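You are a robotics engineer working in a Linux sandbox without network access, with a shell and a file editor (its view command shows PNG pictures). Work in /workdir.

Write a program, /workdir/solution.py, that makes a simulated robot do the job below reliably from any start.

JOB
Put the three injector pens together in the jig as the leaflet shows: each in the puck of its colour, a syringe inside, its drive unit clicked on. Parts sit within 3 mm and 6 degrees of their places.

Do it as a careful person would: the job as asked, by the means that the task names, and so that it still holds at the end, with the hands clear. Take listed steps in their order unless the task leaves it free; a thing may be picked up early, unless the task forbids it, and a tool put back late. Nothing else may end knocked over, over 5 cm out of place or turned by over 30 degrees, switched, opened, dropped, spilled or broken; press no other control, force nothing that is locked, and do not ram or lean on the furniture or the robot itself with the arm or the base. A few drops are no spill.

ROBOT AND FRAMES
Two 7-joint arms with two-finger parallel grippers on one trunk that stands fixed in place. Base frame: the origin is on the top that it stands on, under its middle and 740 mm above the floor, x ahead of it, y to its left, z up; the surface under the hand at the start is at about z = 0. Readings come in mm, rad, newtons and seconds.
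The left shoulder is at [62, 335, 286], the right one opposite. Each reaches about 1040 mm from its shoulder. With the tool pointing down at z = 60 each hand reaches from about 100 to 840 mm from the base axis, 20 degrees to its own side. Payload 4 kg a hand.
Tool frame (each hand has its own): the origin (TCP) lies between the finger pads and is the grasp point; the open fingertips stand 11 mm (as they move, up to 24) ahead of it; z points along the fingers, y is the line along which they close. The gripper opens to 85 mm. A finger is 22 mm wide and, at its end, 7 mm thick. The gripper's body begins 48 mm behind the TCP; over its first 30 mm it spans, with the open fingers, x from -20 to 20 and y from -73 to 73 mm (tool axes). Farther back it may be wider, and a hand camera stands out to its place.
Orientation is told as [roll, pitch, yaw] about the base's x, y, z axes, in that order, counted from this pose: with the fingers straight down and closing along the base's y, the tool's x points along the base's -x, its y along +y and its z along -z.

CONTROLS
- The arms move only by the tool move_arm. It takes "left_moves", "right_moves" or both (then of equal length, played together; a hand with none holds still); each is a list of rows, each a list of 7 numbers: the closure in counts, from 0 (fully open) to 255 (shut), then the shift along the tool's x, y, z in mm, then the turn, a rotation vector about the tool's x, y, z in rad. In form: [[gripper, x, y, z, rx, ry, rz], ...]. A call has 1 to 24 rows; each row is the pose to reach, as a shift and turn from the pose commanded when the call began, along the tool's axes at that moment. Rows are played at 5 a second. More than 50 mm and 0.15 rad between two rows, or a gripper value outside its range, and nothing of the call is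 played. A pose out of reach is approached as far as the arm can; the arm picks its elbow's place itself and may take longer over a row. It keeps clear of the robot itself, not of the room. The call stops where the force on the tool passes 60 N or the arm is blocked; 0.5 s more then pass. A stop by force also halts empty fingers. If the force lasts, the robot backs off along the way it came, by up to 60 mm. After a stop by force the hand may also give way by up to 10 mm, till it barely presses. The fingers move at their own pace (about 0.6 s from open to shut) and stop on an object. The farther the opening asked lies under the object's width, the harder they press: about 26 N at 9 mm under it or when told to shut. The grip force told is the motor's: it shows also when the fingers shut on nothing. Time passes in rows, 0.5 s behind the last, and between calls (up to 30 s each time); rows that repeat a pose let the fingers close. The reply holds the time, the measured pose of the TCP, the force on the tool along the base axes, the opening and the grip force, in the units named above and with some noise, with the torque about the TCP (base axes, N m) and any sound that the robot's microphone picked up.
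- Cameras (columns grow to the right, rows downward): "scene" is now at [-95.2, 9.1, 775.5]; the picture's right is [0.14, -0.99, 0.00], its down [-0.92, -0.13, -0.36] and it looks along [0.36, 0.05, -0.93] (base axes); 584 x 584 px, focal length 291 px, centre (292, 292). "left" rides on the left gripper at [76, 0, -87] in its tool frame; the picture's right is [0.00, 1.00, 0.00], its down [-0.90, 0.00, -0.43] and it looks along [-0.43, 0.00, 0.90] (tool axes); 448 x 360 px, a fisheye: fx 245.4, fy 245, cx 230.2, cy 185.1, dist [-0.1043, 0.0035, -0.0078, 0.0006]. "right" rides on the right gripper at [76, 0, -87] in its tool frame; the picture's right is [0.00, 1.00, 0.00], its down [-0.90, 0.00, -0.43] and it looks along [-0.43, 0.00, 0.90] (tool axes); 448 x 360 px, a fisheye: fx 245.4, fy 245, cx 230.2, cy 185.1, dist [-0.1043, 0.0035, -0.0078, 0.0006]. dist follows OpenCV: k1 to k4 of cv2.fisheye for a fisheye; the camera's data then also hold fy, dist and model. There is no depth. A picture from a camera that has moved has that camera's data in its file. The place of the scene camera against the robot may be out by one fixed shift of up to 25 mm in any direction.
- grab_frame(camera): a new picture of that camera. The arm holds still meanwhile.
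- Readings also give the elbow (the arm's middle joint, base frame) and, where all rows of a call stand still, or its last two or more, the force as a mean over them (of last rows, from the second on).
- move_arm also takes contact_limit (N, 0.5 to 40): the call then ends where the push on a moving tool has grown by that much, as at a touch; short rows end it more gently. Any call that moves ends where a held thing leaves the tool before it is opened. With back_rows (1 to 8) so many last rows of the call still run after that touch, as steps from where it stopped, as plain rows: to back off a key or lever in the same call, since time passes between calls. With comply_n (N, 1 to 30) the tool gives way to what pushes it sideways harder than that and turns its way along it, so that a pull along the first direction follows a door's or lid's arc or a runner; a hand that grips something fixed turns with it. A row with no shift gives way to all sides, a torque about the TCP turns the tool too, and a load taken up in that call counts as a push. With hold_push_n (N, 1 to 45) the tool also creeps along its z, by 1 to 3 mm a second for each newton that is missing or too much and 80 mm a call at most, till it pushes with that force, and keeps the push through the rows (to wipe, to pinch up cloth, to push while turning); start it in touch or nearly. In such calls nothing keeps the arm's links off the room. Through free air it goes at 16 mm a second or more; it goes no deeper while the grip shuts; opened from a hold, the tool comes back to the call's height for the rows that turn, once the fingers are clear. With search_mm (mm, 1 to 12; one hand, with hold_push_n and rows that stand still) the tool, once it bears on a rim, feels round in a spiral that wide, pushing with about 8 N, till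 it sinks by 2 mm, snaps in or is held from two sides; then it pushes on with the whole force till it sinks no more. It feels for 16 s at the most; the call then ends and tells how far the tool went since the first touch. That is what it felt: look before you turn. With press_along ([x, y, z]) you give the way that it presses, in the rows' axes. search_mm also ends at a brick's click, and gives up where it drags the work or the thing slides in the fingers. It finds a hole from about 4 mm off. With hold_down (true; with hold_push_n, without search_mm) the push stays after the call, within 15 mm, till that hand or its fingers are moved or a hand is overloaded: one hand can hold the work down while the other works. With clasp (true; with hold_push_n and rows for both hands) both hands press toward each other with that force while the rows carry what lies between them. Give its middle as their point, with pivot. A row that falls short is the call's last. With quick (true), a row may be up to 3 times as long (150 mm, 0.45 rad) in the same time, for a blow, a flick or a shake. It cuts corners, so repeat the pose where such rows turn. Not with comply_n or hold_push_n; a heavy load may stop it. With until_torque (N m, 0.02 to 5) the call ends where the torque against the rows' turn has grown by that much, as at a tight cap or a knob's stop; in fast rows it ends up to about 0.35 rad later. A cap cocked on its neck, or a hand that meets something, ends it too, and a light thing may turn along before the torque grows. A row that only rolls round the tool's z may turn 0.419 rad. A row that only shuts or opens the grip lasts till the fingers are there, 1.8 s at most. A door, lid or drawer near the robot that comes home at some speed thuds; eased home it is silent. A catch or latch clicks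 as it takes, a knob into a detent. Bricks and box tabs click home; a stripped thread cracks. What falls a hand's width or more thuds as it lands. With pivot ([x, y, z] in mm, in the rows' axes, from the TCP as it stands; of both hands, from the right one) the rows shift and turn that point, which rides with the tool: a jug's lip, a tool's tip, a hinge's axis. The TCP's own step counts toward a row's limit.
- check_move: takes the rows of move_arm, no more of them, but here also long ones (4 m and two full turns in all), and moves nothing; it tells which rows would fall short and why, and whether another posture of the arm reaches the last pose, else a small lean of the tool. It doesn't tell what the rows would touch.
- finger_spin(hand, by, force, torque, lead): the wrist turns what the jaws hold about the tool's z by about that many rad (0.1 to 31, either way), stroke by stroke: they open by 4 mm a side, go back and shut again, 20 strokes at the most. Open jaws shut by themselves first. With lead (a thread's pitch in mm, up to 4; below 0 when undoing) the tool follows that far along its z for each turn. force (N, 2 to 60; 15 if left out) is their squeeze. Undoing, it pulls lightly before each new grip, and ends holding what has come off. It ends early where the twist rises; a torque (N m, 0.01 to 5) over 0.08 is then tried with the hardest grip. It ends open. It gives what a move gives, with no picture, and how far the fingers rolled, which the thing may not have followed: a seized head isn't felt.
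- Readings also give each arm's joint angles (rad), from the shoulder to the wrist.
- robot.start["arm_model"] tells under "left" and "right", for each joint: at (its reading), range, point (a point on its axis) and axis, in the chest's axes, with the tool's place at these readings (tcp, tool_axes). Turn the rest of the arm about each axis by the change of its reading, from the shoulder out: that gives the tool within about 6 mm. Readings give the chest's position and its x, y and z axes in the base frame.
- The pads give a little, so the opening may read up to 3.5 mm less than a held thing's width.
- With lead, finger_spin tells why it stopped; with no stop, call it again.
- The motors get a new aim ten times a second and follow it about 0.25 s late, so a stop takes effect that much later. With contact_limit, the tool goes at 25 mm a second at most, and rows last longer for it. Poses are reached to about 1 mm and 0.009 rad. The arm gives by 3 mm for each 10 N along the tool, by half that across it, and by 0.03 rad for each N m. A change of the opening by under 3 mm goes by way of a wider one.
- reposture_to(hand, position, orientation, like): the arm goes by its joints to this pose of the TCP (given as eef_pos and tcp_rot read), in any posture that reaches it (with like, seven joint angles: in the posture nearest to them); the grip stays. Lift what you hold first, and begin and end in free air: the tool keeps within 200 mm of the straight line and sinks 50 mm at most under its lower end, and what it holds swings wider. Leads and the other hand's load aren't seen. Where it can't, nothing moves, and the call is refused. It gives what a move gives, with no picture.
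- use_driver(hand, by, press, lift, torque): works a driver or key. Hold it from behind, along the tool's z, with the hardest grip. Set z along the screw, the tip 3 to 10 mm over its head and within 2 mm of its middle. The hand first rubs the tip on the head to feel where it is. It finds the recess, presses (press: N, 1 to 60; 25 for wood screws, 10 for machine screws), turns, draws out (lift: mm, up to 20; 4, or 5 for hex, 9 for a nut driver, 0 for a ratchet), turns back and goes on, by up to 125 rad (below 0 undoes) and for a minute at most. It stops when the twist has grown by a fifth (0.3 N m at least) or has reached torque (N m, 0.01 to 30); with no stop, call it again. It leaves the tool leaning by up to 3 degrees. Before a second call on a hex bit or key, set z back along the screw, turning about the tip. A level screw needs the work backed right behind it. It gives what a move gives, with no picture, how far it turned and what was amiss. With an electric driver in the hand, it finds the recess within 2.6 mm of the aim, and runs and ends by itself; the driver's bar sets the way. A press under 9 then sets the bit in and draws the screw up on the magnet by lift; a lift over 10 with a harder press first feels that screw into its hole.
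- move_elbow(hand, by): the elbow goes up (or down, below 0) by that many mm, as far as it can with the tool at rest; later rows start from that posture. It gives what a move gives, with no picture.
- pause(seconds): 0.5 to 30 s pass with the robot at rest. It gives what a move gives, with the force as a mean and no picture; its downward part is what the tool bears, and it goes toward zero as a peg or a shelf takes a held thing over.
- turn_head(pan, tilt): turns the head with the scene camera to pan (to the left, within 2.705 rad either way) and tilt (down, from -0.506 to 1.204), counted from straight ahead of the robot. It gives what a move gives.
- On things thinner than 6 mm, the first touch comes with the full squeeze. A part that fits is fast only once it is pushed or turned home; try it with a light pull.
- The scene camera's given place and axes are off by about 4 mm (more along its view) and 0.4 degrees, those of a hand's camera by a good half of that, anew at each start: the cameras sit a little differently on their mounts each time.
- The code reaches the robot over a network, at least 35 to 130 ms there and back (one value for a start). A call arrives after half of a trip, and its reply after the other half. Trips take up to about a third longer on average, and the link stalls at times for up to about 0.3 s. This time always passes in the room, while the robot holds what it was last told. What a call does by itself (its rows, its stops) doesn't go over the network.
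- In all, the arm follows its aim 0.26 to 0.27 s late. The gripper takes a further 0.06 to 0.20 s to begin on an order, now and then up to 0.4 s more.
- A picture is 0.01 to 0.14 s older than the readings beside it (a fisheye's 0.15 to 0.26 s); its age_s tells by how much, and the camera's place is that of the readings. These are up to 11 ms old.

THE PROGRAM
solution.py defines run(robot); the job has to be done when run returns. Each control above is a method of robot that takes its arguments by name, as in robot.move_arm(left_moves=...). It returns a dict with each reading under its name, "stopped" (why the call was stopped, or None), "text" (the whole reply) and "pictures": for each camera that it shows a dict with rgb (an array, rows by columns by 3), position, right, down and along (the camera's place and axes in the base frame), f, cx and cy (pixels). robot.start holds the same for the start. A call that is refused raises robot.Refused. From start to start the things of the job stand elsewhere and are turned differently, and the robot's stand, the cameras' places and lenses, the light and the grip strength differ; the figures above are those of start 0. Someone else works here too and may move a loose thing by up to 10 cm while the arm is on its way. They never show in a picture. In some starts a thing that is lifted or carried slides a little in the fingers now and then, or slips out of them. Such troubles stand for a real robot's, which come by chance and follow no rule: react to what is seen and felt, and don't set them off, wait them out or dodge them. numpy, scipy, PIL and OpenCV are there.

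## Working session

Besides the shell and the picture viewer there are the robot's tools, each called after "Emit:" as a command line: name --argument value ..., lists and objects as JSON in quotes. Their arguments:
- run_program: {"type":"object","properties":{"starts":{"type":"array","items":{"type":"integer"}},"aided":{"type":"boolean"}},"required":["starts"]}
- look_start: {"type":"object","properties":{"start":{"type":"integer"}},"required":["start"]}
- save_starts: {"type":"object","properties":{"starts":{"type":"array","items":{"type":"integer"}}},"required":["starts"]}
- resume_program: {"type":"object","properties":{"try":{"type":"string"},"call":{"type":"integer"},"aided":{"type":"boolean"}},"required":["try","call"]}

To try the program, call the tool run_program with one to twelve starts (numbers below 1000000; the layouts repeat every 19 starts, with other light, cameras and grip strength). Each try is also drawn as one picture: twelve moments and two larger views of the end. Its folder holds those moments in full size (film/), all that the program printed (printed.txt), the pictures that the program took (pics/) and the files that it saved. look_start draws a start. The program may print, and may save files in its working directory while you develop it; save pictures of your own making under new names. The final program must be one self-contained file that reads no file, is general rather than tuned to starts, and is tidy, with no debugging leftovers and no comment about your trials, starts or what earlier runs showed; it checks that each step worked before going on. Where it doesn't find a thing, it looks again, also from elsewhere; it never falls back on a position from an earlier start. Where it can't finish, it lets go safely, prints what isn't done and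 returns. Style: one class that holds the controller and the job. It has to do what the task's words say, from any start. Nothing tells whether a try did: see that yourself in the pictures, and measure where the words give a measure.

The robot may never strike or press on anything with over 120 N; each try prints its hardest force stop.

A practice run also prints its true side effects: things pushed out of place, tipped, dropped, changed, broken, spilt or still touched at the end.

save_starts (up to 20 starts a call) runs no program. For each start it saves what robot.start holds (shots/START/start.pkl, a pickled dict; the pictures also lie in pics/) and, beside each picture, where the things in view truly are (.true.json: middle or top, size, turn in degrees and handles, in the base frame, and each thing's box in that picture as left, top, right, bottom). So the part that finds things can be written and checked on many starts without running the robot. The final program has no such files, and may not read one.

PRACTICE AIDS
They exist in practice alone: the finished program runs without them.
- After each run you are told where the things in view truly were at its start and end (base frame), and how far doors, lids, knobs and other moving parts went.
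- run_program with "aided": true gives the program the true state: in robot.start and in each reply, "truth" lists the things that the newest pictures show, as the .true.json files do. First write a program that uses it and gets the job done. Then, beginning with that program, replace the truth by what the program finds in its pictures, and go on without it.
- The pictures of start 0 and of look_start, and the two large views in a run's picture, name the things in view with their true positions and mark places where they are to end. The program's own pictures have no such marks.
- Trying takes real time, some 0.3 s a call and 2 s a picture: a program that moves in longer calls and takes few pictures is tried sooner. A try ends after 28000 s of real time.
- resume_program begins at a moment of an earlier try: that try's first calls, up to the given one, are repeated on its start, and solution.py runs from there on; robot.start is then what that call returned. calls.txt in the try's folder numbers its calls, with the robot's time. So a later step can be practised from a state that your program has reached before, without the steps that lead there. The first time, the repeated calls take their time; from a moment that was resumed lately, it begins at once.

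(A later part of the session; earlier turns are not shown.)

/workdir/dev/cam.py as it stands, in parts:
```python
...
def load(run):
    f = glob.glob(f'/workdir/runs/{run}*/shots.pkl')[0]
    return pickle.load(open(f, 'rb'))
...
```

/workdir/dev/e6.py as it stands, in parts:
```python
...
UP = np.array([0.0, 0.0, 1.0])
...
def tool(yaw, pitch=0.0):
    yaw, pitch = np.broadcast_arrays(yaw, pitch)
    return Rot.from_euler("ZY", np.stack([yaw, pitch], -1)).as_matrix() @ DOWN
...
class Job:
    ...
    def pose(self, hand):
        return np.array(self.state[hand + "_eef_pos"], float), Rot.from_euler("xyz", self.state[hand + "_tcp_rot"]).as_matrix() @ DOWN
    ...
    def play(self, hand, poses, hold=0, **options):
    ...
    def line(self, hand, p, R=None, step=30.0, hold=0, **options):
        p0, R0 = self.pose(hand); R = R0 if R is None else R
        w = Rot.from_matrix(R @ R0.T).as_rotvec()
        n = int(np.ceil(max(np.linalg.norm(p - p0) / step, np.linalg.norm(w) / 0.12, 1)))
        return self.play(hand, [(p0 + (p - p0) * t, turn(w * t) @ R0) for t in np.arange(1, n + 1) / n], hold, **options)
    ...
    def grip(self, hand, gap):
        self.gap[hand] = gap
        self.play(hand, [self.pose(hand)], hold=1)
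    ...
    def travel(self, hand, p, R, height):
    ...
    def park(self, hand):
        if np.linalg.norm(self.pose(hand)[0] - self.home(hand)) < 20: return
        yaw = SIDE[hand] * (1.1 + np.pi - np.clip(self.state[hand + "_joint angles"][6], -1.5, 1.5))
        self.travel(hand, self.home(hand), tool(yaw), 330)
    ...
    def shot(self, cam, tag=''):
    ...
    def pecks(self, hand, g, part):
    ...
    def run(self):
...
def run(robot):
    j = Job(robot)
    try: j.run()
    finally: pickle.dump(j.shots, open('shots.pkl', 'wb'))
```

View /tmp/a.png

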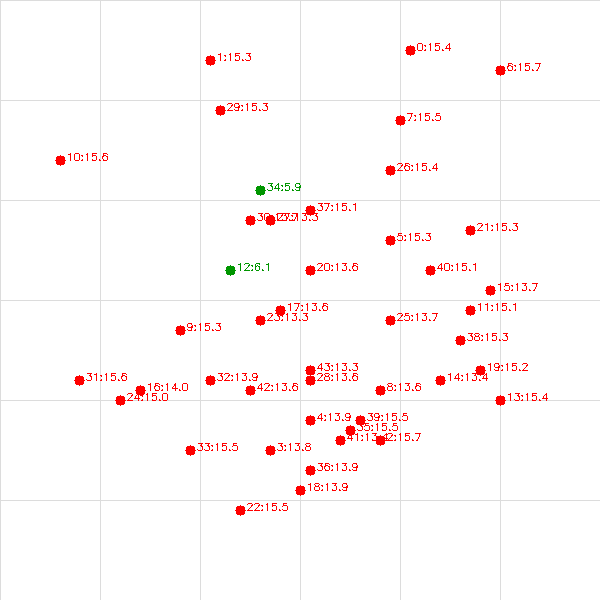

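```bash
cd /workdir; ls; ls dev; ls runs; cat dev/cam.py; cat dev/a1.py
```

```text
dev
pics
runs
shots
solution.py
start0
a1.py
base.py
cal0.npy
cam.py
e1.py
e2.py
e3.py
e4.py
e5.py
e6.py
fit1.py
kin.py
mont.py
002_start7
003_start0
004_start0
005_start0
006_start0
007_start0
008_start0
010_start18
011_start18
012_start0
import numpy as np, cv2, pickle, glob
from scipy.spatial.transform import Rotation as Rot
class Cam:
    def __init__(s, pic, corr=None):
        s.rgb = pic['rgb']; s.p = np.array(pic['position'], float)
        R = np.array([pic['right'], pic['down'], pic['along']], float).T
        u, _, vt = np.linalg.svd(R); s.R = u @ vt
        if corr is not None:
            s.p = s.p + s.R @ corr[:3]; s.R = s.R @ Rot.from_rotvec(corr[3:6]).as_matrix()
        s.f = np.array([pic['f'], pic.get('fy', pic['f'])]); s.c = np.array([pic['cx'], pic['cy']])
        s.k = np.array(pic['dist']) if pic.get('model') == 'fisheye' else None
    def proj(s, P):
        q = (np.asarray(P, float) - s.p) @ s.R
        if s.k is None: return q[..., :2] / q[..., 2:] * s.f + s.c
        r = np.maximum(np.hypot(q[..., 0], q[..., 1]), 1e-9); t = np.arctan2(r, q[..., 2]); t2 = t * t
        td = t * (1 + t2 * (s.k[0] + t2 * (s.k[1] + t2 * (s.k[2] + t2 * s.k[3]))))
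        return q[..., :2] * (td / r)[..., None] * s.f + s.c
    def ray(s, uv):
        m = (np.asarray(uv, float) - s.c) / s.f
        if s.k is None: d = np.concatenate([m, np.ones(m.shape[:-1] + (1,))], -1)
        else:
            td = np.maximum(np.linalg.norm(m, axis=-1), 1e-9); t = td.copy()
            for _ in range(12):
                t2 = t * t; t = np.minimum(td / (1 + t2 * (s.k[0] + t2 * (s.k[1] + t2 * (s.k[2] + t2 * s.k[3])))), 1.5)
            d = np.concatenate([m * (np.sin(t) / td)[..., None], np.cos(t)[..., None]], -1)
        d = d @ s.R.T
        return d / np.linalg.norm(d, axis=-1, keepdims=True)
    def plane(s, uv, z):
        d = s.ray(uv); return s.p + d * ((z - s.p[2]) / d[..., 2])[..., None]
    def patch(s, o, ex, ey, xs, ys):
        P = np.asarray(o, float) + xs[None, :, None] * np.asarray(ex, float) + ys[:, None, None] * np.asarray(ey, float)
        uv = s.proj(P).astype(np.float32)
        return cv2.remap(s.rgb, uv[..., 0], uv[..., 1], cv2.INTER_CUBIC)
def load(run):
    f = glob.glob(f'/workdir/runs/{run}*/shots.pkl')[0]
    return pickle.load(open(f, 'rb'))
def grid(im, xs, ys, step=10):
    im = im.copy()
    for i, x in enumerate(xs):
        if abs(x / step - round(x / step)) < 1e-6:
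            im[:12, i] = (255, 255, 0); im[::8, i] = (255, 255, 0); cv2.putText(im, '%d' % round(x), (i + 2, 22), 0, 0.35, (255, 255, 0))
    for j, y in enumerate(ys):
        if abs(y / step - round(y / step)) < 1e-6:
            im[j, :12] = (255, 255, 0); im[j, ::8] = (255, 255, 0); cv2.putText(im, '%d' % round(y), (12, j + 4), 0, 0.35, (255, 255, 0))
    return im
def save(im, f='/tmp/a.png'): cv2.imwrite(f, im[..., ::-1])
import pickle
from types import SimpleNamespace as Rec
import cv2
import numpy as np
from scipy.spatial.transform import Rotation as Rot

UP = np.array([0.0, 0.0, 1.0])
DOWN = np.diag([-1.0, 1.0, -1.0])
SIDE = {"left": 1, "right": -1}
COLOURS = ("orange", "teal", "purple")
CHROMA = {"orange": (0.6, -0.7), "teal": (-0.6, -0.09), "purple": (0.42, 0.43)}
UPPER_ARM, FOREARM, WRIST = 420.8, 314.3, 309.5
LENGTH = {"shell": 90.0, "syringe": 80.0, "drive": 74.0}
RADIUS = {"shell": 10.5, "syringe": 7.5, "drive": 10.5}
TIP = 24.0

def unit(v):
    return v / np.maximum(np.linalg.norm(v, axis=-1, keepdims=True), 1e-9)
def turn(v):
    return Rot.from_rotvec(v).as_matrix()
def swing(a, b):
    c = np.cross(a, b)
    return unit(c) * np.arctan2(np.linalg.norm(c), a @ b)
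def tool(yaw, pitch=0.0):
    yaw, pitch = np.broadcast_arrays(yaw, pitch)
    return Rot.from_euler("ZY", np.stack([yaw, pitch], -1)).as_matrix() @ DOWN
def wrap(a):
    return (a + np.pi) % (2 * np.pi) - np.pi

def hand_spheres(gap):
    h = gap / 2
    tip = 11 + (np.sqrt(57.15 ** 2 - (h - 4.6) ** 2) - 42.8) * 0.92
    half = [(x, h + 3.5, tip - z, 4) for x in (-7, 0, 7) for z in (4, 12, 20, 28, 36)]
    half += [(x, y, tip, 0) for x in (-11, 11) for y in (h, h + 7)]
    half += [(x, h + 9, tip - z, 6) for x in (-4, 4) for z in (22, 34)]
    for t in np.linspace(0, 1, 4):
        half += [(x, h + 8 + t * (4.7 - h), tip - 45 + t * (-32 - tip), 7) for x in (-13, 13)]
        half += [(x, h + 25 + t * (37 - h), tip - 49 + t * (-31 - tip), 7) for x in (-7, 7)]
    half += [(0, h + 16, tip - 46, 9), (0, 18, -68, 20), (0, 48, -80, 14), (62, 22, -165, 26)]
    middle = [(0, 0, -68, 20), (0, 0, -110, 40), (76, 0, -97, 24), (48, 0, -118, 18)]
    middle += [(0, 0, z, 48) for z in (-160, -210, -260, -310)]
    half = np.array(half, float)
    return np.vstack([half, half * (1, -1, 1, 1), middle])

class Job:
    def __init__(self, robot):
        self.robot = robot; self.state = robot.start
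        self.gap = {h: 85.0 for h in SIDE}
        self.shoulder = {h: np.array([60.0, 330.0 * s, 286.0]) for h, s in SIDE.items()}
        self.parts = []; self.shots = []; self.known = {}
    def log(self, *a): print("%6.1f" % self.state["time_s"], *a)
    def pose(self, hand):
        return np.array(self.state[hand + "_eef_pos"], float), Rot.from_euler("xyz", self.state[hand + "_tcp_rot"]).as_matrix() @ DOWN
    def joints(self, hand, p, R):
        v = p - WRIST * R[..., 2] - self.shoulder[hand]
        d = np.linalg.norm(v, axis=-1); c = np.clip(d, 120, 734)
        azimuth = np.arctan2(v[..., 1], v[..., 0])
        elbow = np.arccos((c * c - UPPER_ARM ** 2 - FOREARM ** 2) / (2 * UPPER_ARM * FOREARM))
        lift = np.arccos(v[..., 2] / d) - np.arccos((UPPER_ARM ** 2 + c * c - FOREARM ** 2) / (2 * UPPER_ARM * c))
        M = np.swapaxes(tool(azimuth, lift + elbow) @ DOWN, -1, -2) @ R @ np.diag([-1.0, -1, 1])
        s = SIDE[hand]
        q = np.stack([-s * azimuth, lift, 0 * d, elbow, s * np.arctan2(M[..., 1, 2], M[..., 0, 2]), np.arccos(np.clip(M[..., 2, 2], -1, 1)), s * np.arctan2(M[..., 2, 1], -M[..., 2, 0])], -1)
        room = np.min([(d - 255) / 80, (722 - d) / 80, (q[..., 5] - 0.2) / 0.3, (1.9 - q[..., 5]) / 0.3, (1.9 - abs(q[..., 4])) / 0.5, (2.65 - abs(q[..., 6])) / 0.5, (2.3 - abs(azimuth)) / 0.5], axis=0)
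        return q, room
    def counts(self, hand):
        return float(np.interp(self.gap[hand], [0, 35.5, 52.6, 85], [255, 150, 100, 0]))
    def play(self, hand, poses, hold=0, **options):
        poses = list(poses) + [poses[-1]] * hold
        while poses:
            p0, R0 = self.pose(hand)
            rows = [[self.counts(hand), *map(float, R0.T @ (p - p0)), *map(float, Rot.from_matrix(R0.T @ R).as_rotvec())] for p, R in poses[:24]]
            self.state = self.robot.move_arm(**{hand + "_moves": rows}, **options)
            for l in self.state['text'].split('\n'):
                if not any(l.startswith(k) for k in ('time_s', 'left_', 'right_', 'chest', 'head pan')) and 'joints allow' not in l and 'as much as was asked' not in l: self.log('   >>', l)
            if self.state["stopped"]: return False
            poses = poses[24:]
        return True
    def line(self, hand, p, R=None, step=30.0, hold=0, **options):
        p0, R0 = self.pose(hand); R = R0 if R is None else R
        w = Rot.from_matrix(R @ R0.T).as_rotvec()
        n = int(np.ceil(max(np.linalg.norm(p - p0) / step, np.linalg.norm(w) / 0.12, 1)))
        return self.play(hand, [(p0 + (p - p0) * t, turn(w * t) @ R0) for t in np.arange(1, n + 1) / n], hold, **options)
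    def settle(self, hand, p, R, tol=0.5, tries=3):
        for _ in range(tries):
            p0, R0 = self.pose(hand)
            if np.linalg.norm((p0 - p)[:2]) < tol and abs(p0[2] - p[2]) < 1.5: break
            self.line(hand, p, R, hold=1)
    def grip(self, hand, gap):
        self.gap[hand] = gap
        self.play(hand, [self.pose(hand)], hold=1)
    def describe(self, hand, p, R, wrist_angle):
        v = p - WRIST * R[:, 2] - self.shoulder[hand]
        azimuth = np.arctan2(v[1], v[0]); lean = swing(-UP, R[:, 2])
        x = turn(-lean) @ R[:, 0]
        guess = azimuth + np.pi - SIDE[hand] * wrist_angle
        return np.array([azimuth, np.hypot(*v[:2]), guess + wrap(np.arctan2(-x[1], -x[0]) - guess), *lean[:2]])
    def travel(self, hand, p, R, height):
        p0, R0 = self.pose(hand); height = max(height, p[2], p0[2])
        a = self.describe(hand, p0, R0, self.state[hand + "_joint angles"][6])
        b = self.describe(hand, p, R, self.joints(hand, p, R)[0][6])
        def at(t):
            azimuth, radius, yaw, *lean = a + (b - a) * t
            Q = turn([*lean, 0]) @ tool(yaw)
            xy = self.shoulder[hand][:2] + radius * np.array([np.cos(azimuth), np.sin(azimuth)]) + WRIST * Q[:2, 2]
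            return np.array([*xy, height]), Q
        def eased(n): return (1 - np.cos(np.pi * np.arange(1, n + 1) / max(n, 1))) / 2
        pts = np.array([at(t)[0] for t in np.linspace(0, 1, 21)])
        length = np.linalg.norm(np.diff(pts, axis=0), axis=1).max() * 20
        n = int(np.ceil(max(length / 28, (abs(b[2] - a[2]) + np.linalg.norm(b[3:] - a[3:])) / 0.088, 1)))
        poses = [(p0 + UP * (height - p0[2]) * t, R0) for t in eased(int(np.ceil((height - p0[2] - 2) / 28)))]
        poses += [at(t) for t in eased(n)]
        poses += [(p + UP * (height - p[2]) * (1 - t), R) for t in eased(int(np.ceil((height - p[2]) / 28)))]
        ok = self.play(hand, poses)
        if ok and 286 + UPPER_ARM * np.cos(self.joints(hand, p, R)[0][1]) - self.state[hand + "_elbow"][2] > 30:
            q = self.state[hand + "_joint angles"]; t = self.state['time_s']
            self.state = self.robot.move_elbow(hand=hand, by=200)
            self.log('elbow', q[2], '->', self.state[hand + "_joint angles"][2], round(self.state['time_s'] - t, 1), np.round(self.pose(hand)[0] - p, 1))
        return ok
    def home(self, hand):
        return np.array([230.0, 660.0 * SIDE[hand], 330.0])
    def park(self, hand):
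        if np.linalg.norm(self.pose(hand)[0] - self.home(hand)) < 20: return
        yaw = SIDE[hand] * (1.1 + np.pi - np.clip(self.state[hand + "_joint angles"][6], -1.5, 1.5))
        self.travel(hand, self.home(hand), tool(yaw), 330)
    def ready(self, hand):
        p, R = self.pose(hand)
        self.line(hand, np.array([p[0], p[1], 380.0]), R)
        q = self.state[hand + "_joint angles"]
        p = np.array([330.0, 520.0 * SIDE[hand], 380.0]); R = tool(SIDE[hand] * (0.6 + np.pi - np.sign(q[6]) * 1.5))
        self.state = self.robot.reposture_to(hand=hand, position=p.tolist(), orientation=Rot.from_matrix(R @ DOWN).as_euler("xyz").tolist(), like=self.joints(hand, p, R)[0].tolist())
        self.log('ready', hand, self.state[hand + "_joint angles"], np.round(self.joints(hand, p, R)[0], 2))
    def distance(self, P, skip=None):
        d = P[..., 2].copy()
        rods = [(q.foot, q.axis, LENGTH[q.kind], RADIUS[q.kind]) for q in self.parts if q is not skip]
        rods += [(np.array([*xy, 0.0]), UP, 34, 22.5) for xy in self.pucks.values()]
        rods += [(s * (1, 1, 0), UP, 340, 52) for s in self.shoulder.values()] + [(0 * UP, UP, 750, 55)]
        for foot, axis, length, radius in rods:
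            v = P - foot; s = v @ axis
            a = np.sqrt(np.maximum((v * v).sum(-1) - s * s, 0)) - radius; b = np.abs(s - length / 2) - length / 2
            d = np.minimum(d, np.hypot(np.maximum(a, 0), np.maximum(b, 0)) + np.minimum(np.maximum(a, b), 0))
        for centre, yaw, size in self.slabs:
            q = np.abs((P - centre) @ turn(UP * yaw)) - np.array(size) / 2
            d = np.minimum(d, np.linalg.norm(np.maximum(q, 0), axis=-1) + np.minimum(q.max(-1), 0))
        v = (P - self.leaflet[0]) @ turn(UP * self.leaflet[1])
        return np.minimum(d, np.max([-0.89 * v[..., 0] + 0.45 * v[..., 2], np.abs(v[..., 1]) - 215, v[..., 2] - 268], axis=0))
    def clearance(self, p, R, gap, skip=None):
        S = hand_spheres(gap)
        P = p[:, None] + S[:, :3] @ np.swapaxes(R, -1, -2)
        return (self.distance(P, skip) - S[:, 3]).min(-1)
    def options(self, hand, kind, foot, pitch, grip_at, depth, skip):
        yaw = np.radians(np.arange(0, 360, 10.0)); R = tool(yaw, pitch)
        p = foot + UP * grip_at - depth * R[..., 2]
        room = np.minimum(self.joints(hand, p, R)[1], self.joints(hand, p * (1, 1, 0) + UP * 240, R)[1])
        gap = 2 * RADIUS[kind] + 20
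        clear = self.clearance(p, R, gap, skip)
        cost = 3 * np.maximum(1 - room, 0) ** 2 + 6 * np.maximum(1 - clear / 20, 0) ** 2 + 100 * ((room < 0) | (clear < 2))
        return cost, p, R, clear, self.joints(hand, p, R)[0][:, 6], gap
    def plan(self, part, goal):
        grip_at, depth = {"shell": (60, 5), "syringe": (79.3, 11), "drive": (60, 5)}[part.kind]
        best = None
        for hand in SIDE:
            for pitch in np.radians([0, 15, -15, 30, -30, 45, -45]):
                c1, p1, R1, k1, w1, gap = self.options(hand, part.kind, part.foot, pitch, grip_at, depth, part)
                c2, p2, R2, k2, w2, gap = self.options(hand, part.kind, goal, pitch, grip_at, depth, part.onto if hasattr(part, 'onto') else part)
                c = c1[:, None] + c2 + 0.3 * np.abs(w1[:, None] - w2) + 0.1 * np.abs(w1 - self.state[hand + "_joint angles"][6])[:, None] + 4 * abs(pitch) + 0.5 * (hand != self.busy)
                i, j = np.unravel_index(c.argmin(), c.shape)
                if best is None or c[i, j] < best.cost:
                    best = Rec(cost=c[i, j], hand=hand, p=p1[i], R=R1[i], p2=p2[j], R2=R2[j], gap=gap, info=np.round([np.degrees(pitch), i * 10, j * 10, k1[i], k2[j]]))
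        return best
    def shot(self, cam, tag=''):
        g = self.robot.grab_frame(camera=cam)
        self.shots.append({**self.state, **g, 'tag': tag, 'hand': cam})
        for t in g['truth']:
            c = np.array(t['centre'])
            if abs(c[1]) > 620: continue
            if 'board' in t['name'] or 'leaflet' in t['name']:
                old = self.known.get(t['name'])
                if old is not None and np.linalg.norm(old['centre'] - c) > 1.5: self.log('MOVED', t['name'], old['centre'], old['yaw'], c, t['yaw'])
                self.known[t['name']] = t; continue
            if not any(k in t['name'] for k in ('pen shell', 'pen syringe', 'drive unit')): continue
            kind = [k for k in LENGTH if k in t['name']][0]
            same = [q for q in self.parts if q.name == t['name']]
            if kind == 'syringe' and len(same) < 3 and all(np.linalg.norm(q.c - c) > 5 for q in same): same = []
            if not same:
                q = Rec(name=t['name'], kind=kind, c=c, colour=t['name'].split()[0], axis=UP, done=False, held=False); self.parts.append(q)
            else:
                q = min(same, key=lambda q: np.linalg.norm(q.c - c))
                if kind == 'syringe' and (c[2] > 70 or np.linalg.norm(q.c - c) > 5) and any(s.held for s in same): q = [s for s in same if s.held][0]
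                if np.linalg.norm(q.c - c) > 2.5 and not q.held and not (kind == 'syringe' and q.done): self.log('MOVED', q.name, q.c, c, t['tilt'])
            q.c = c; q.foot = c - UP * LENGTH[kind] / 2; q.tilt = t['tilt']
        K = self.known
        self.slabs = [(np.array([*K[n]['centre'][:2], 6.0]), np.radians(K[n]['yaw']), [*K[n]['size'][:2], 12]) for n in K if 'board' in n]
        if 'leaflet' in K: self.leaflet = (np.array([K['leaflet']['centre'][0] - 96, K['leaflet']['centre'][1], 0]), np.radians(K['leaflet']['yaw'] + 90))
        return g['pictures'][cam]
    def find_pucks(self, pics):
        from_cam = [Cam(p) for p in pics]; self.pucks = {}
        xs, ys = np.arange(150, 480, 1.0), np.arange(-350, 250, 1.0)
        k = np.hypot(*np.meshgrid(np.arange(-30, 31), np.arange(-30, 31))); K = ((k > 12) & (k < 22)) * 1.0; K = K / K.sum() - ((k > 24) & (k < 29)) / ((k > 24) & (k < 29)).sum() * .5
        for colour in COLOURS:
            tot = 0
            for c in from_cam:
                im = c.patch([0, 0, 34], [1, 0, 0], [0, 1, 0], xs, ys).astype(float); ref = np.median(im[im.max(-1) > 40], 0)
                l = np.log((im + 8) / (ref + 8)); ab = np.stack([l[..., 0] - l[..., 1], l[..., 2] - l[..., 1]], -1)
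                m = np.array(CHROMA[colour]); t = ab @ m / (m @ m); off = np.linalg.norm(ab - t[..., None] * m, axis=-1)
                tot = tot + cv2.filter2D(((t > .45) & (off < .25) & (im.max(-1) > 25)) * 1.0, -1, K)
            j, i = np.unravel_index(tot.argmax(), tot.shape); self.pucks[colour] = np.array([xs[i], ys[j]])
    def inhand(self, hand, part, tag):
        self.shot(hand, tag + ' ' + part.name); p, R = self.pose(hand)
        self.log(tag, part.name, 'in hand', np.round(R.T @ (part.c - p), 1), 'tilt', part.tilt, 'gap', self.state[hand + '_finger_gap'], self.state[hand + '_finger_force'])
        return R.T @ (part.c - p)
    def carry(self, part, goal, kind):
        for attempt in range(3):
            if part.tilt > 10: self.log('lying', part.name); return
            g = self.plan(part, goal); hand = g.hand
            self.log('plan', part.name, part.c, hand, round(g.cost, 1), g.info)
            if g.cost > 90: return
            if hand != self.busy: self.park(self.busy); self.busy = hand
            self.gap[hand] = g.gap; c = part.c
            self.travel(hand, g.p + UP * 50, g.R, 210); self.settle(hand, g.p + UP * 50, g.R, 1.0); self.shot(hand, 'hover ' + part.name)
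            if np.linalg.norm(c - part.c) > 2: continue
            self.line(hand, g.p, g.R, step=12, hold=1); self.settle(hand, g.p, g.R); self.shot(hand, 'at ' + part.name)
            if np.linalg.norm(c - part.c) > 2: continue
            break
        self.grip(hand, 0); part.held = True; h0 = self.inhand(hand, part, 'shut')
        self.line(hand, g.p + UP * 45, g.R, step=8)
        p2 = g.p2 + UP * {'shell': 30, 'syringe': 72, 'drive': 22, 'stand': 10}[kind]
        self.travel(hand, p2, g.R2, 245 if kind == 'drive' else 205); self.settle(hand, p2, g.R2)
        h1 = self.inhand(hand, part, 'over')
        if self.state[hand + '_finger_gap'] < 5:
            self.log('LOST', part.name, part.c, part.tilt); part.held = False; self.grip(hand, 45); self.shot('scene', 'lost'); self.log('LOST', part.name, part.c, part.tilt); return
        if np.linalg.norm(h1 - h0) > 2: self.log('SLID', np.round(h1 - h0, 1)); d = g.R2 @ (h1 - h0); g.p2 = g.p2 - d; self.settle(hand, p2 - d, g.R2)
        self.line(hand, g.p2 - UP * (0 if kind == 'syringe' else 3), g.R2, step=4, contact_limit=3)
        left = self.pose(hand)[0][2] - g.p2[2]; self.log('down', round(left, 1), np.round(self.pose(hand)[0] - g.p2, 1))
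        if left > 5 and kind != 'stand':
            self.play(hand, [self.pose(hand)], hold=2, hold_push_n=8, search_mm=4, press_along=(g.R2.T @ -UP).tolist())
            self.log('searched', np.round(self.pose(hand)[0] - g.p2, 1)); self.inhand(hand, part, 'searched')
            if kind == 'syringe': self.line(hand, g.p2, g.R2, step=4, contact_limit=3)
        if kind == 'drive':
            self.play(hand, [self.pose(hand)], hold=10, hold_push_n=16, press_along=(g.R2.T @ -UP).tolist()); self.log('pushed', self.state[hand + '_force'], np.round(self.pose(hand)[0] - g.p2, 1))
            self.line(hand, self.pose(hand)[0] + UP * 4, g.R2)
        self.grip(hand, g.gap); self.line(hand, self.pose(hand)[0] + UP * 60, g.R2, hold=1); self.shot(hand, 'placed ' + part.name); part.held = False; part.done = kind != 'stand'
        self.log('placed', part.name, part.c, part.tilt)
    def run(self):
        for hand in SIDE: self.ready(hand)
        pics = []
        for hand in SIDE:
            self.park([h for h in SIDE if h != hand][0])
            for y, yaw in ((100 * SIDE[hand], 1.57), (-100 * SIDE[hand], -1.57)):
                self.travel(hand, np.array([310.0, y, 300]), tool(yaw * SIDE[hand], 0), 300); self.play(hand, [self.pose(hand)]); pics.append(self.shot(hand, 'survey'))
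        self.busy = hand; self.shot('scene', 'survey'); self.find_pucks(pics); self.log(self.pucks)
        self.travel(hand, np.array([300.0, -520, 250]), tool(0.8), 250); self.shot(hand, 'survey')
        get = lambda kind, colour=None: [q for q in self.parts if q.kind == kind and colour in (None, q.colour) and not q.done]
        for d in get('drive'):
            if min(np.linalg.norm(d.c[:2] - xy) for xy in self.pucks.values()) < 100:
                G = np.stack(np.meshgrid(np.arange(130, 450, 10.0), np.arange(-300, 200, 10.0), [20.0]), -1).reshape(-1, 3)
                ok = (self.distance(G, d) > 19.9) & (np.min([np.linalg.norm(G[:, :2] - xy, axis=1) for xy in self.pucks.values()], 0) > 115)
                ok &= np.min([np.linalg.norm(G[:, :2] - q.c[:2], axis=1) for q in self.parts if q is not d], 0) > 70
                ok &= G[:, 0] < self.leaflet[0][0] - 50
                G = G[ok]; self.carry(d, G[np.linalg.norm(G - d.c, axis=1).argmin()] * (1, 1, 0), 'stand')
        for c in COLOURS: self.carry(get('shell', c)[0], np.array([*self.pucks[c], 10.0]), 'shell')
        shells = {q.colour: q for q in self.parts if q.kind == 'shell' and q.done}
        for c in shells:
            s = get('syringe')[0]; s.onto = shells[c]; self.carry(s, shells[c].foot + UP * 26.5, 'syringe'); s.done = True
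        for c in shells:
            for s in get('drive', c): s.onto = shells[c]; self.carry(s, shells[c].foot + UP * 78, 'drive')
        self.park(self.busy); self.shot('scene', 'end')
def run(robot):
    j = Job(robot)
    try: j.run()
    finally: pickle.dump(j.shots, open('shots.pkl', 'wb'))
```

```bash
cd /workdir; diff dev/a1.py dev/e6.py; cat dev/fit1.py; cat dev/mont.py
```

```text
231a232
>         if kind == 'drive': return self.pecks(hand, g, part)
242a244,260
>     def pecks(self, hand, g, part):
>         for k in range(2):
>             self.line(hand, g.p2 + UP * 45, g.R2, hold=1); self.settle(hand, g.p2 + UP * 45, g.R2)
>             out = []
>             for i in range(12):
>                 self.state = self.robot.move_arm(**{hand + '_moves': [[255, 0, 0, 2.0, 0, 0, 0]]}); out.append(np.round(self.pose(hand)[0] - g.p2, 1).tolist())
>             print(out)
>         rng = np.random.default_rng(0)
>         for k in range(44):
>             off = np.r_[rng.uniform(-1.6, 1.6, 2), 0]
>             self.line(hand, g.p2 + off + UP * 17, g.R2, hold=1); a = self.pose(hand)[0] - g.p2
>             if k % 4 == 0: self.shot(hand, 'abovepeck')
>             self.line(hand, self.pose(hand)[0] - UP * 10, g.R2, step=3.4, contact_limit=2); b = self.pose(hand)[0] - g.p2
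>             print('peck', *np.round(a, 1), *np.round(b, 1), *self.state[hand + '_force'], int(bool(self.state['stopped'])))
>             if k % 4 == 0: self.shot(hand, 'peck')
>             self.line(hand, self.pose(hand)[0] * (1, 1, 0) + UP * (g.p2[2] + 17), g.R2)
>         self.line(hand, g.p2 + UP * 40, g.R2)
253c271
<         for d in get('drive'):
---
>         for d in []:
260c278
<         for c in COLOURS: self.carry(get('shell', c)[0], np.array([*self.pucks[c], 10.0]), 'shell')
---
>         for c in COLOURS[:1]: self.carry(get('shell', c)[0], np.array([*self.pucks[c], 10.0]), 'shell')
from cam import *
import sys
from scipy.optimize import least_squares
from scipy.ndimage import map_coordinates, gaussian_filter
np.set_printoptions(precision=3,suppress=True,linewidth=150)
S=[s for s in load('005') if s['tag']=='jig']+[s for s in load('004') if s['tag'] in('jig','drive')]
ang=np.linspace(0,2*np.pi,48,endpoint=False); U=np.c_[np.cos(ang),np.sin(ang),0*ang]
x=np.r_[np.zeros(12),267,-85,267,0,267,85,35,22.5,11.5, 0,0,0, 0,0]
def pts(x):
    return np.concatenate([np.r_[x[12+2*i:14+2*i],x[18]]+U*r for i in range(3) for r in x[19:21]])
N3=np.tile(U,(6,1))
def cam(s,x):
    c=Cam(s['pictures'][s['hand']], x[:6] if s['hand']=='right' else x[6:12])
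    if s['hand']=='left': c.p=c.p+x[21:24]
    c.f=c.f*(1+x[24 if s['hand']=='right' else 25])
    return c
def search(c,P,N3,w):
    uv=c.proj(P); t=c.proj(P+np.cross(N3,[0,0,.1]))-uv; n=np.c_[t[:,1],-t[:,0]]; n/=np.linalg.norm(n,axis=1)[:,None]
    o=np.arange(-w-1,w+1.01,.25); G=uv[:,None]+n[:,None]*o[None,:,None]
    im=gaussian_filter(c.rgb.astype(float),(.6,.6,0))
    v=np.stack([map_coordinates(im[...,k],[G[...,1],G[...,0]],order=3,mode='nearest') for k in range(3)],-1)
    g=np.linalg.norm(v[:,4:]-v[:,:-4],axis=-1); oo=o[2:-2]
    i=np.clip(g.argmax(1),1,len(oo)-2); r=np.arange(len(i))
    a,b,cc=g[r,i-1],g[r,i],g[r,i+1]; d=oo[i]+.25*np.clip((a-cc)/(2*(a-2*b+cc)-1e-9),-1,1)
    far=((P-c.p)[:,:2]*N3[:,:2]).sum(1)>0
    return uv+n*d[:,None],n,(b>8)&(np.abs(d)<w)
for extra in (0,1):
  for w in (5,4,3,2,1.5,1.5):
    M=[search(cam(s,x),pts(x),N3,w) for s in S]
    def res(x):
        P=pts(x)
        return np.concatenate([(((cam(s,x).proj(P)-m[0])*m[1]).sum(1))[m[2]] for s,m in zip(S,M)]+[x[:3]/10,x[6:9]/10,x[3:6]*20,x[9:12]*20,x[21:24]*(.1 if extra else 100),x[24:]*(1 if extra else 1e4)])
    r=least_squares(res,x,loss='soft_l1',f_scale=w/8,x_scale='jac'); x=r.x
  print(w,np.median(np.abs(r.fun)),x[:3],x[3:6]*57.3,x[6:9],x[9:12]*57.3,x[12:])
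  for s,m in zip(S,M):
    c=cam(s,x); out=[]
    for i in range(3):
        sl=slice(96*i,96*i+96); P=pts(x)[sl]
        f=lambda d:(((c.proj(P+np.r_[d,0])-m[0][sl])*m[1][sl]).sum(1))[m[2][sl]]
        out+=list(least_squares(f,[0,0],loss='cauchy',f_scale=.3).x)
    print(s['hand'],np.round(out,2))
np.save('cal0.npy',x)
out=[]
for k in (1,2,3,7,9,12):
    s=S[k]; c=cam(s,x); xs=np.arange(-30,30,.2)
    im=c.patch(np.r_[x[14:16],x[18]],[0,1,0],[1,0,0],xs,xs).copy()
    for r in x[19:21]:
        for u in U: cv2.circle(im,(int(round(150+u[0]*r*5)),int(round(150+u[1]*r*5))),1,(255,255,0),-1)
    out.append(im)
save(np.vstack([np.hstack(out[:3]),np.hstack(out[3:])]))
import sys
from cam import *
def mont(run, idx, crop=(114,90,334,330), z=2, cols=4, f='/tmp/a.png'):
    S=load(run); out=[]
    for k in idx:
        s=S[k]; im=s['pictures'][s['hand']]['rgb'][crop[1]:crop[3],crop[0]:crop[2]][::-1,::-1]
        im=cv2.resize(im,None,fx=z,fy=z,interpolation=cv2.INTER_CUBIC); cv2.putText(im,f"{k} {s['tag']}",(4,14),0,.5,(255,255,0)); out.append(im)
    while len(out)%cols: out.append(out[0]*0)
    save(np.vstack([np.hstack(out[i:i+cols]) for i in range(0,len(out),cols)]),f)
if __name__=='__main__': mont(sys.argv[1],eval(sys.argv[2]),*[eval(a) for a in sys.argv[3:]])
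```

View /workdir/start0/pics/000_scene.png

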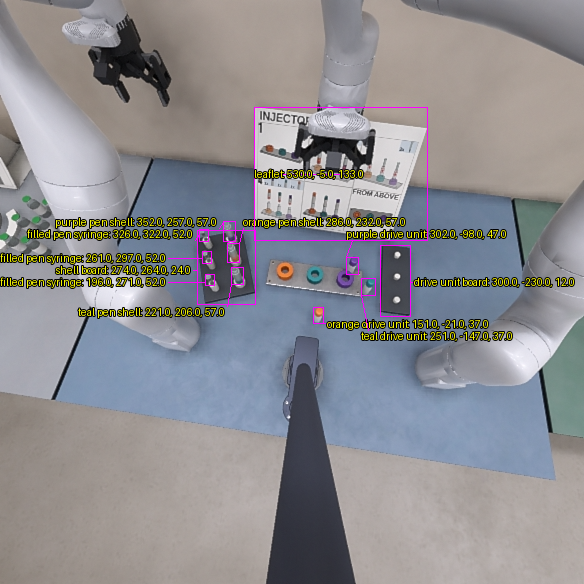

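```bash
cd /workdir; grep -v peck runs/012*/printed.txt | head -50; grep peck runs/012*/printed.txt | head -50; ls runs/012*; cd dev; python -c "
from cam import *
S=load('012')
print([(i,s['tag']) for i,s in enumerate(S)])"
```

```text
   5.1 ready left [-0.49, 0.033, 0.134, 1.592, -0.007, 1.515, -1.48] [-0.61  0.04  0.    1.59  0.    1.52 -1.49]
  10.6 ready right [-0.522, 0.035, 0.098, 1.59, -0.002, 1.517, 1.518] [-0.61  0.04  0.    1.59 -0.    1.52  1.51]
  59.3 {'orange': array([270.,  83.]), 'teal': array([270.,   0.]), 'purple': array([270., -82.])}
  69.1 plan orange pen shell [286. 232.  57.] right 0.2 [  0. 150. 140.  20.  19.]
  88.2 shut orange pen shell in hand [-0.1  0.4 20.4] tilt 0 gap 20.5 25.6
  95.2 over orange pen shell in hand [ 0.2  0.2 20.4] tilt 0 gap 20.5 26.2
  96.6 down 24.3 [-0.3 -2.2 24.3]
 103.2    >> the right tool went since the first touch: [0.0, 4.0, -24.1]
 103.2    >> stopped in row 3 (right hand): it sank and bears again, or is held from two sides; the commanded pose is now the measured one
 103.2 searched [0.  2.2 0.1]
 103.2 searched orange pen shell in hand [ 0.3  0.3 20.1] tilt 0 gap 20.5 25.8
 105.6 placed orange pen shell [270.  85.  55.] 0
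 105.6 plan filled pen syringe [326. 322.  52.] left 1.3 [  0. 260. 210.  34.  70.]
 128.3 shut filled pen syringe in hand [-0.4  0.1 50. ] tilt 0 gap 14.4 26.5
 134.2 over filled pen syringe in hand [-0.4 -0.5 49.7] tilt 0 gap 14.0 26.2
 138.5 down -0.7 [-1.9 -0.3 -0.7]
 141.0 placed filled pen syringe [270.  85.  62.] 0
 141.0 plan orange drive unit [151. -21.  37.] left 0.0 [  0. 190. 220.  43.  33.]
 149.2 shut orange drive unit in hand [-0.1  0.4 28.2] tilt 0 gap 21.0 25.3
 157.5 over orange drive unit in hand [-0.1 -0.1 29.7] tilt 0 gap 21.0 26.2
[[0.1, 0.7, 43.8], [0.2, -0.2, 41.5], [-1.2, -0.2, 39.1], [-0.8, -0.3, 37.1], [0.3, 0.1, 35.9], [0.1, 0.0, 33.1], [0.1, 0.2, 31.1], [0.6, -0.2, 29.8], [0.1, 0.0, 28.6], [0.3, -0.1, 26.5], [0.0, 0.2, 23.8], [0.0, 0.2, 21.4]]
[[-0.7, 1.1, 43.2], [-0.2, 0.7, 41.0], [-0.2, 0.6, 40.0], [-0.4, 0.9, 37.1], [-0.3, 1.0, 35.9], [-0.5, 2.0, 33.5], [-0.2, 1.3, 30.4], [-0.3, 1.6, 29.4], [-0.2, 1.3, 26.5], [-0.1, 1.1, 24.4], [-0.3, 1.4, 23.4], [0.3, 2.9, 21.2]]
peck 1.0 -1.3 17.3 1.1 -2.5 15.4 0.3 0.1 0.7 1
peck -0.8 -1.5 15.8 -0.9 -2.4 15.3 -0.6 -0.4 0.2 1
peck 1.1 2.0 16.4 0.8 1.4 15.7 0.1 0.3 0.0 1
peck 0.6 1.1 17.0 -0.3 1.5 13.8 0.8 -0.7 0.4 1
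peck -0.1 1.5 17.3 0.1 1.2 13.9 -0.1 0.1 1.2 1
peck 0.8 -0.7 16.2 0.9 -0.6 15.3 -0.3 0.2 -0.5 1
peck 1.7 -2.0 16.9 2.0 -2.3 15.7 0.2 0.0 0.3 1
peck 0.8 -1.3 17.4 1.0 -1.8 15.5 -0.2 0.5 -0.3 1
peck 1.7 -0.3 17.2 0.8 0.9 13.6 -0.8 0.9 0.8 1
peck -0.4 0.4 16.6 -1.2 0.3 15.3 0.0 -0.3 1.2 1
peck -0.8 -0.9 18.3 -2.4 -1.4 15.6 0.5 -0.3 0.4 1
peck 1.8 -0.3 18.7 1.7 0.1 15.1 -0.7 0.5 -0.3 1
peck -0.1 -0.3 17.6 -0.7 -0.3 6.1 0.5 0.5 -0.4 0
peck 1.5 1.6 16.1 2.0 1.0 15.4 -0.7 0.6 1.1 1
peck 1.3 -0.3 17.4 1.4 0.8 13.4 0.2 -0.6 1.4 1
peck 1.4 0.7 17.9 1.9 -0.1 13.7 -0.5 0.6 0.0 1
peck -0.6 0.8 16.7 -1.6 0.9 14.0 -1.0 0.2 -0.7 1
peck -0.3 -0.2 16.4 -0.2 0.1 13.6 -0.1 -0.1 1.6 1
peck 0.2 1.5 16.9 0.0 1.9 13.9 0.6 0.4 1.0 1
peck 2.3 0.1 17.6 1.8 0.7 15.2 0.2 -0.2 -0.1 1
peck -0.4 -0.5 16.3 0.1 -0.3 13.6 0.3 0.1 0.4 1
peck 1.3 -0.2 17.0 1.7 -0.7 15.3 0.1 0.4 1.1 1
peck -0.8 2.3 17.6 -0.6 2.1 15.5 -0.6 -0.5 0.2 1
peck -0.4 0.1 17.3 -0.4 0.2 13.3 -0.8 0.6 -0.4 1
peck -1.7 0.7 16.8 -1.8 1.0 15.0 -0.5 -0.4 -0.4 1
peck 0.7 -0.3 17.2 0.9 0.2 13.7 -1.0 -0.4 0.3 1
peck 0.9 -1.6 16.7 0.9 -1.3 15.4 0.4 0.5 1.4 1
peck -0.2 -0.5 16.1 -0.3 -0.8 13.3 0.4 0.1 1.6 1
peck 0.0 1.5 17.9 0.1 0.8 13.6 -0.2 0.0 2.1 1
peck -1.1 -1.6 16.3 -0.8 -1.9 15.3 1.1 0.5 0.7 1
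peck -0.9 -0.8 16.7 -0.5 -0.8 13.7 0.5 0.5 0.9 1
peck -1.4 0.9 16.6 -2.2 0.8 15.6 0.0 0.3 0.9 1
peck -0.1 0.9 17.2 -0.9 0.8 13.9 0.1 0.4 1.1 1
peck -1.2 2.1 16.5 -1.1 1.5 15.5 -0.2 0.1 0.4 1
peck 0.3 -0.8 16.2 -0.4 -1.1 5.9 1.1 -0.3 -0.9 0
peck 0.3 2.0 16.7 0.5 1.3 15.5 -0.1 0.3 0.2 1
peck -0.3 0.4 17.4 0.1 1.7 13.9 0.0 0.3 0.5 1
peck 0.3 -0.8 17.2 0.1 -0.9 15.1 -0.2 0.2 -0.5 1
peck 1.6 0.7 17.3 1.6 0.4 15.3 -0.6 -0.6 0.6 1
peck 1.8 0.1 16.3 0.6 1.2 15.5 -0.2 0.7 -0.2 1
peck 0.9 -0.2 17.2 1.3 -0.3 15.1 0.8 0.8 0.5 1
peck 0.4 0.8 17.6 0.4 1.4 13.4 0.2 -0.4 1.1 1
peck -0.4 1.2 17.8 -0.5 0.9 13.6 0.0 0.5 1.0 1
peck -0.8 1.5 16.4 0.1 0.7 13.3 -0.2 -0.5 0.8 1
calls.txt
film
film.png
pics
printed.txt
shots.pkl
solution.py
[(0, 'survey'), (1, 'survey'), (2, 'survey'), (3, 'survey'), (4, 'survey'), (5, 'survey'), (6, 'hover orange pen shell'), (7, 'at orange pen shell'), (8, 'shut orange pen shell'), (9, 'over orange pen shell'), (10, 'searched orange pen shell'), (11, 'placed orange pen shell'), (12, 'hover filled pen syringe'), (13, 'at filled pen syringe'), (14, 'shut filled pen syringe'), (15, 'over filled pen syringe'), (16, 'placed filled pen syringe'), (17, 'hover orange drive unit'), (18, 'at orange drive unit'), (19, 'shut orange drive unit'), (20, 'over orange drive unit'), (21, 'abovepeck'), (22, 'peck'), (23, 'abovepeck'), (24, 'peck'), (25, 'abovepeck'), (26, 'peck'), (27, 'abovepeck'), (28, 'peck'), (29, 'abovepeck'), (30, 'peck'), (31, 'abovepeck'), (32, 'peck'), (33, 'abovepeck'), (34, 'peck'), (35, 'abovepeck'), (36, 'peck'), (37, 'abovepeck'), (38, 'peck'), (39, 'abovepeck'), (40, 'peck'), (41, 'abovepeck'), (42, 'peck'), (43, 'end')]
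```

```bash
cd /workdir/dev; python - <<'E'
s=open('e6.py').read()
a=s.index("    def pecks("); b=s.index("    def run(self)")
s=s[:a]+'''    def pecks(self, hand, g, part):
        rng = np.random.default_rng(1)
        base = g.p2.copy()
        for k in range(24):
            ang = rng.uniform(0, 6.28); off = rng.uniform(0.6, 2.4) * np.array([np.cos(ang), np.sin(ang), 0])
            self.line(hand, base + off + UP * 18, g.R2, hold=1)
            self.line(hand, self.pose(hand)[0] - UP * 10, g.R2, step=3.4, contact_limit=2); b = self.pose(hand)[0] - base
            if not self.state['stopped']:
                print('direct', *np.round(b, 1)); self.line(hand, self.pose(hand)[0] + UP * 14, g.R2); continue
            self.gap[hand] = 25 if k % 2 else 30
            self.play(hand, [self.pose(hand)], hold=3); gap = self.state[hand + '_finger_gap']
            self.shot(hand, 'loose'); c1, t1 = part.c.copy(), part.tilt
            self.grip(hand, 0); self.shot(hand, 'regrip')
            print('trial', k, np.round(g.R2.T @ b, 1), gap, c1, t1, '|', part.c, part.tilt, self.state[hand + '_force'])
            p = self.pose(hand)[0]
            base = p - UP * (part.c[2] - 125)
            d = g.R2.T @ (np.array([270, 85, 0]) - base); base = base + g.R2[:, 1] * d[1]
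            self.line(hand, p + UP * 22, g.R2, step=6); self.shot(hand, 'lifted')
            h = g.R2.T @ (part.c - self.pose(hand)[0]); print('     in hand', np.round(h, 1), part.tilt, [q.c for q in self.parts if q.done])
            if part.tilt > 8 or self.state[hand + '_finger_gap'] < 5: break
            if h[2] > 38:
                self.line(hand, base + UP * 18, g.R2, hold=1); self.line(hand, self.pose(hand)[0] - UP * 16, g.R2, step=3.4, contact_limit=2)
                self.grip(hand, 30); self.line(hand, np.array([270, 85, 153.]), g.R2, hold=1); self.grip(hand, 0); self.shot(hand, 'regrip')
                p = self.pose(hand)[0]; base = p - UP * (part.c[2] - 125); self.line(hand, p + UP * 22, g.R2, step=6)
        self.line(hand, base + UP * 40, g.R2)
'''+s[b:]
a=s.index("        pics = []"); b=s.index("        get = lambda")
s=s[:a]+'''        self.park('right'); self.busy = hand = 'left'; self.pucks = {'orange': np.array([270, 85.]), 'teal': np.array([270, 0.]), 'purple': np.array([270, -85.])}
        self.shot('scene'); self.travel(hand, np.array([310.0, 100, 300]), tool(1.57), 300); self.shot(hand)
'''+s[b:]
open('e7.py','w').write(s)
E
cat cam.py e7.py > ../solution.py
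```

```text
(no output)
```

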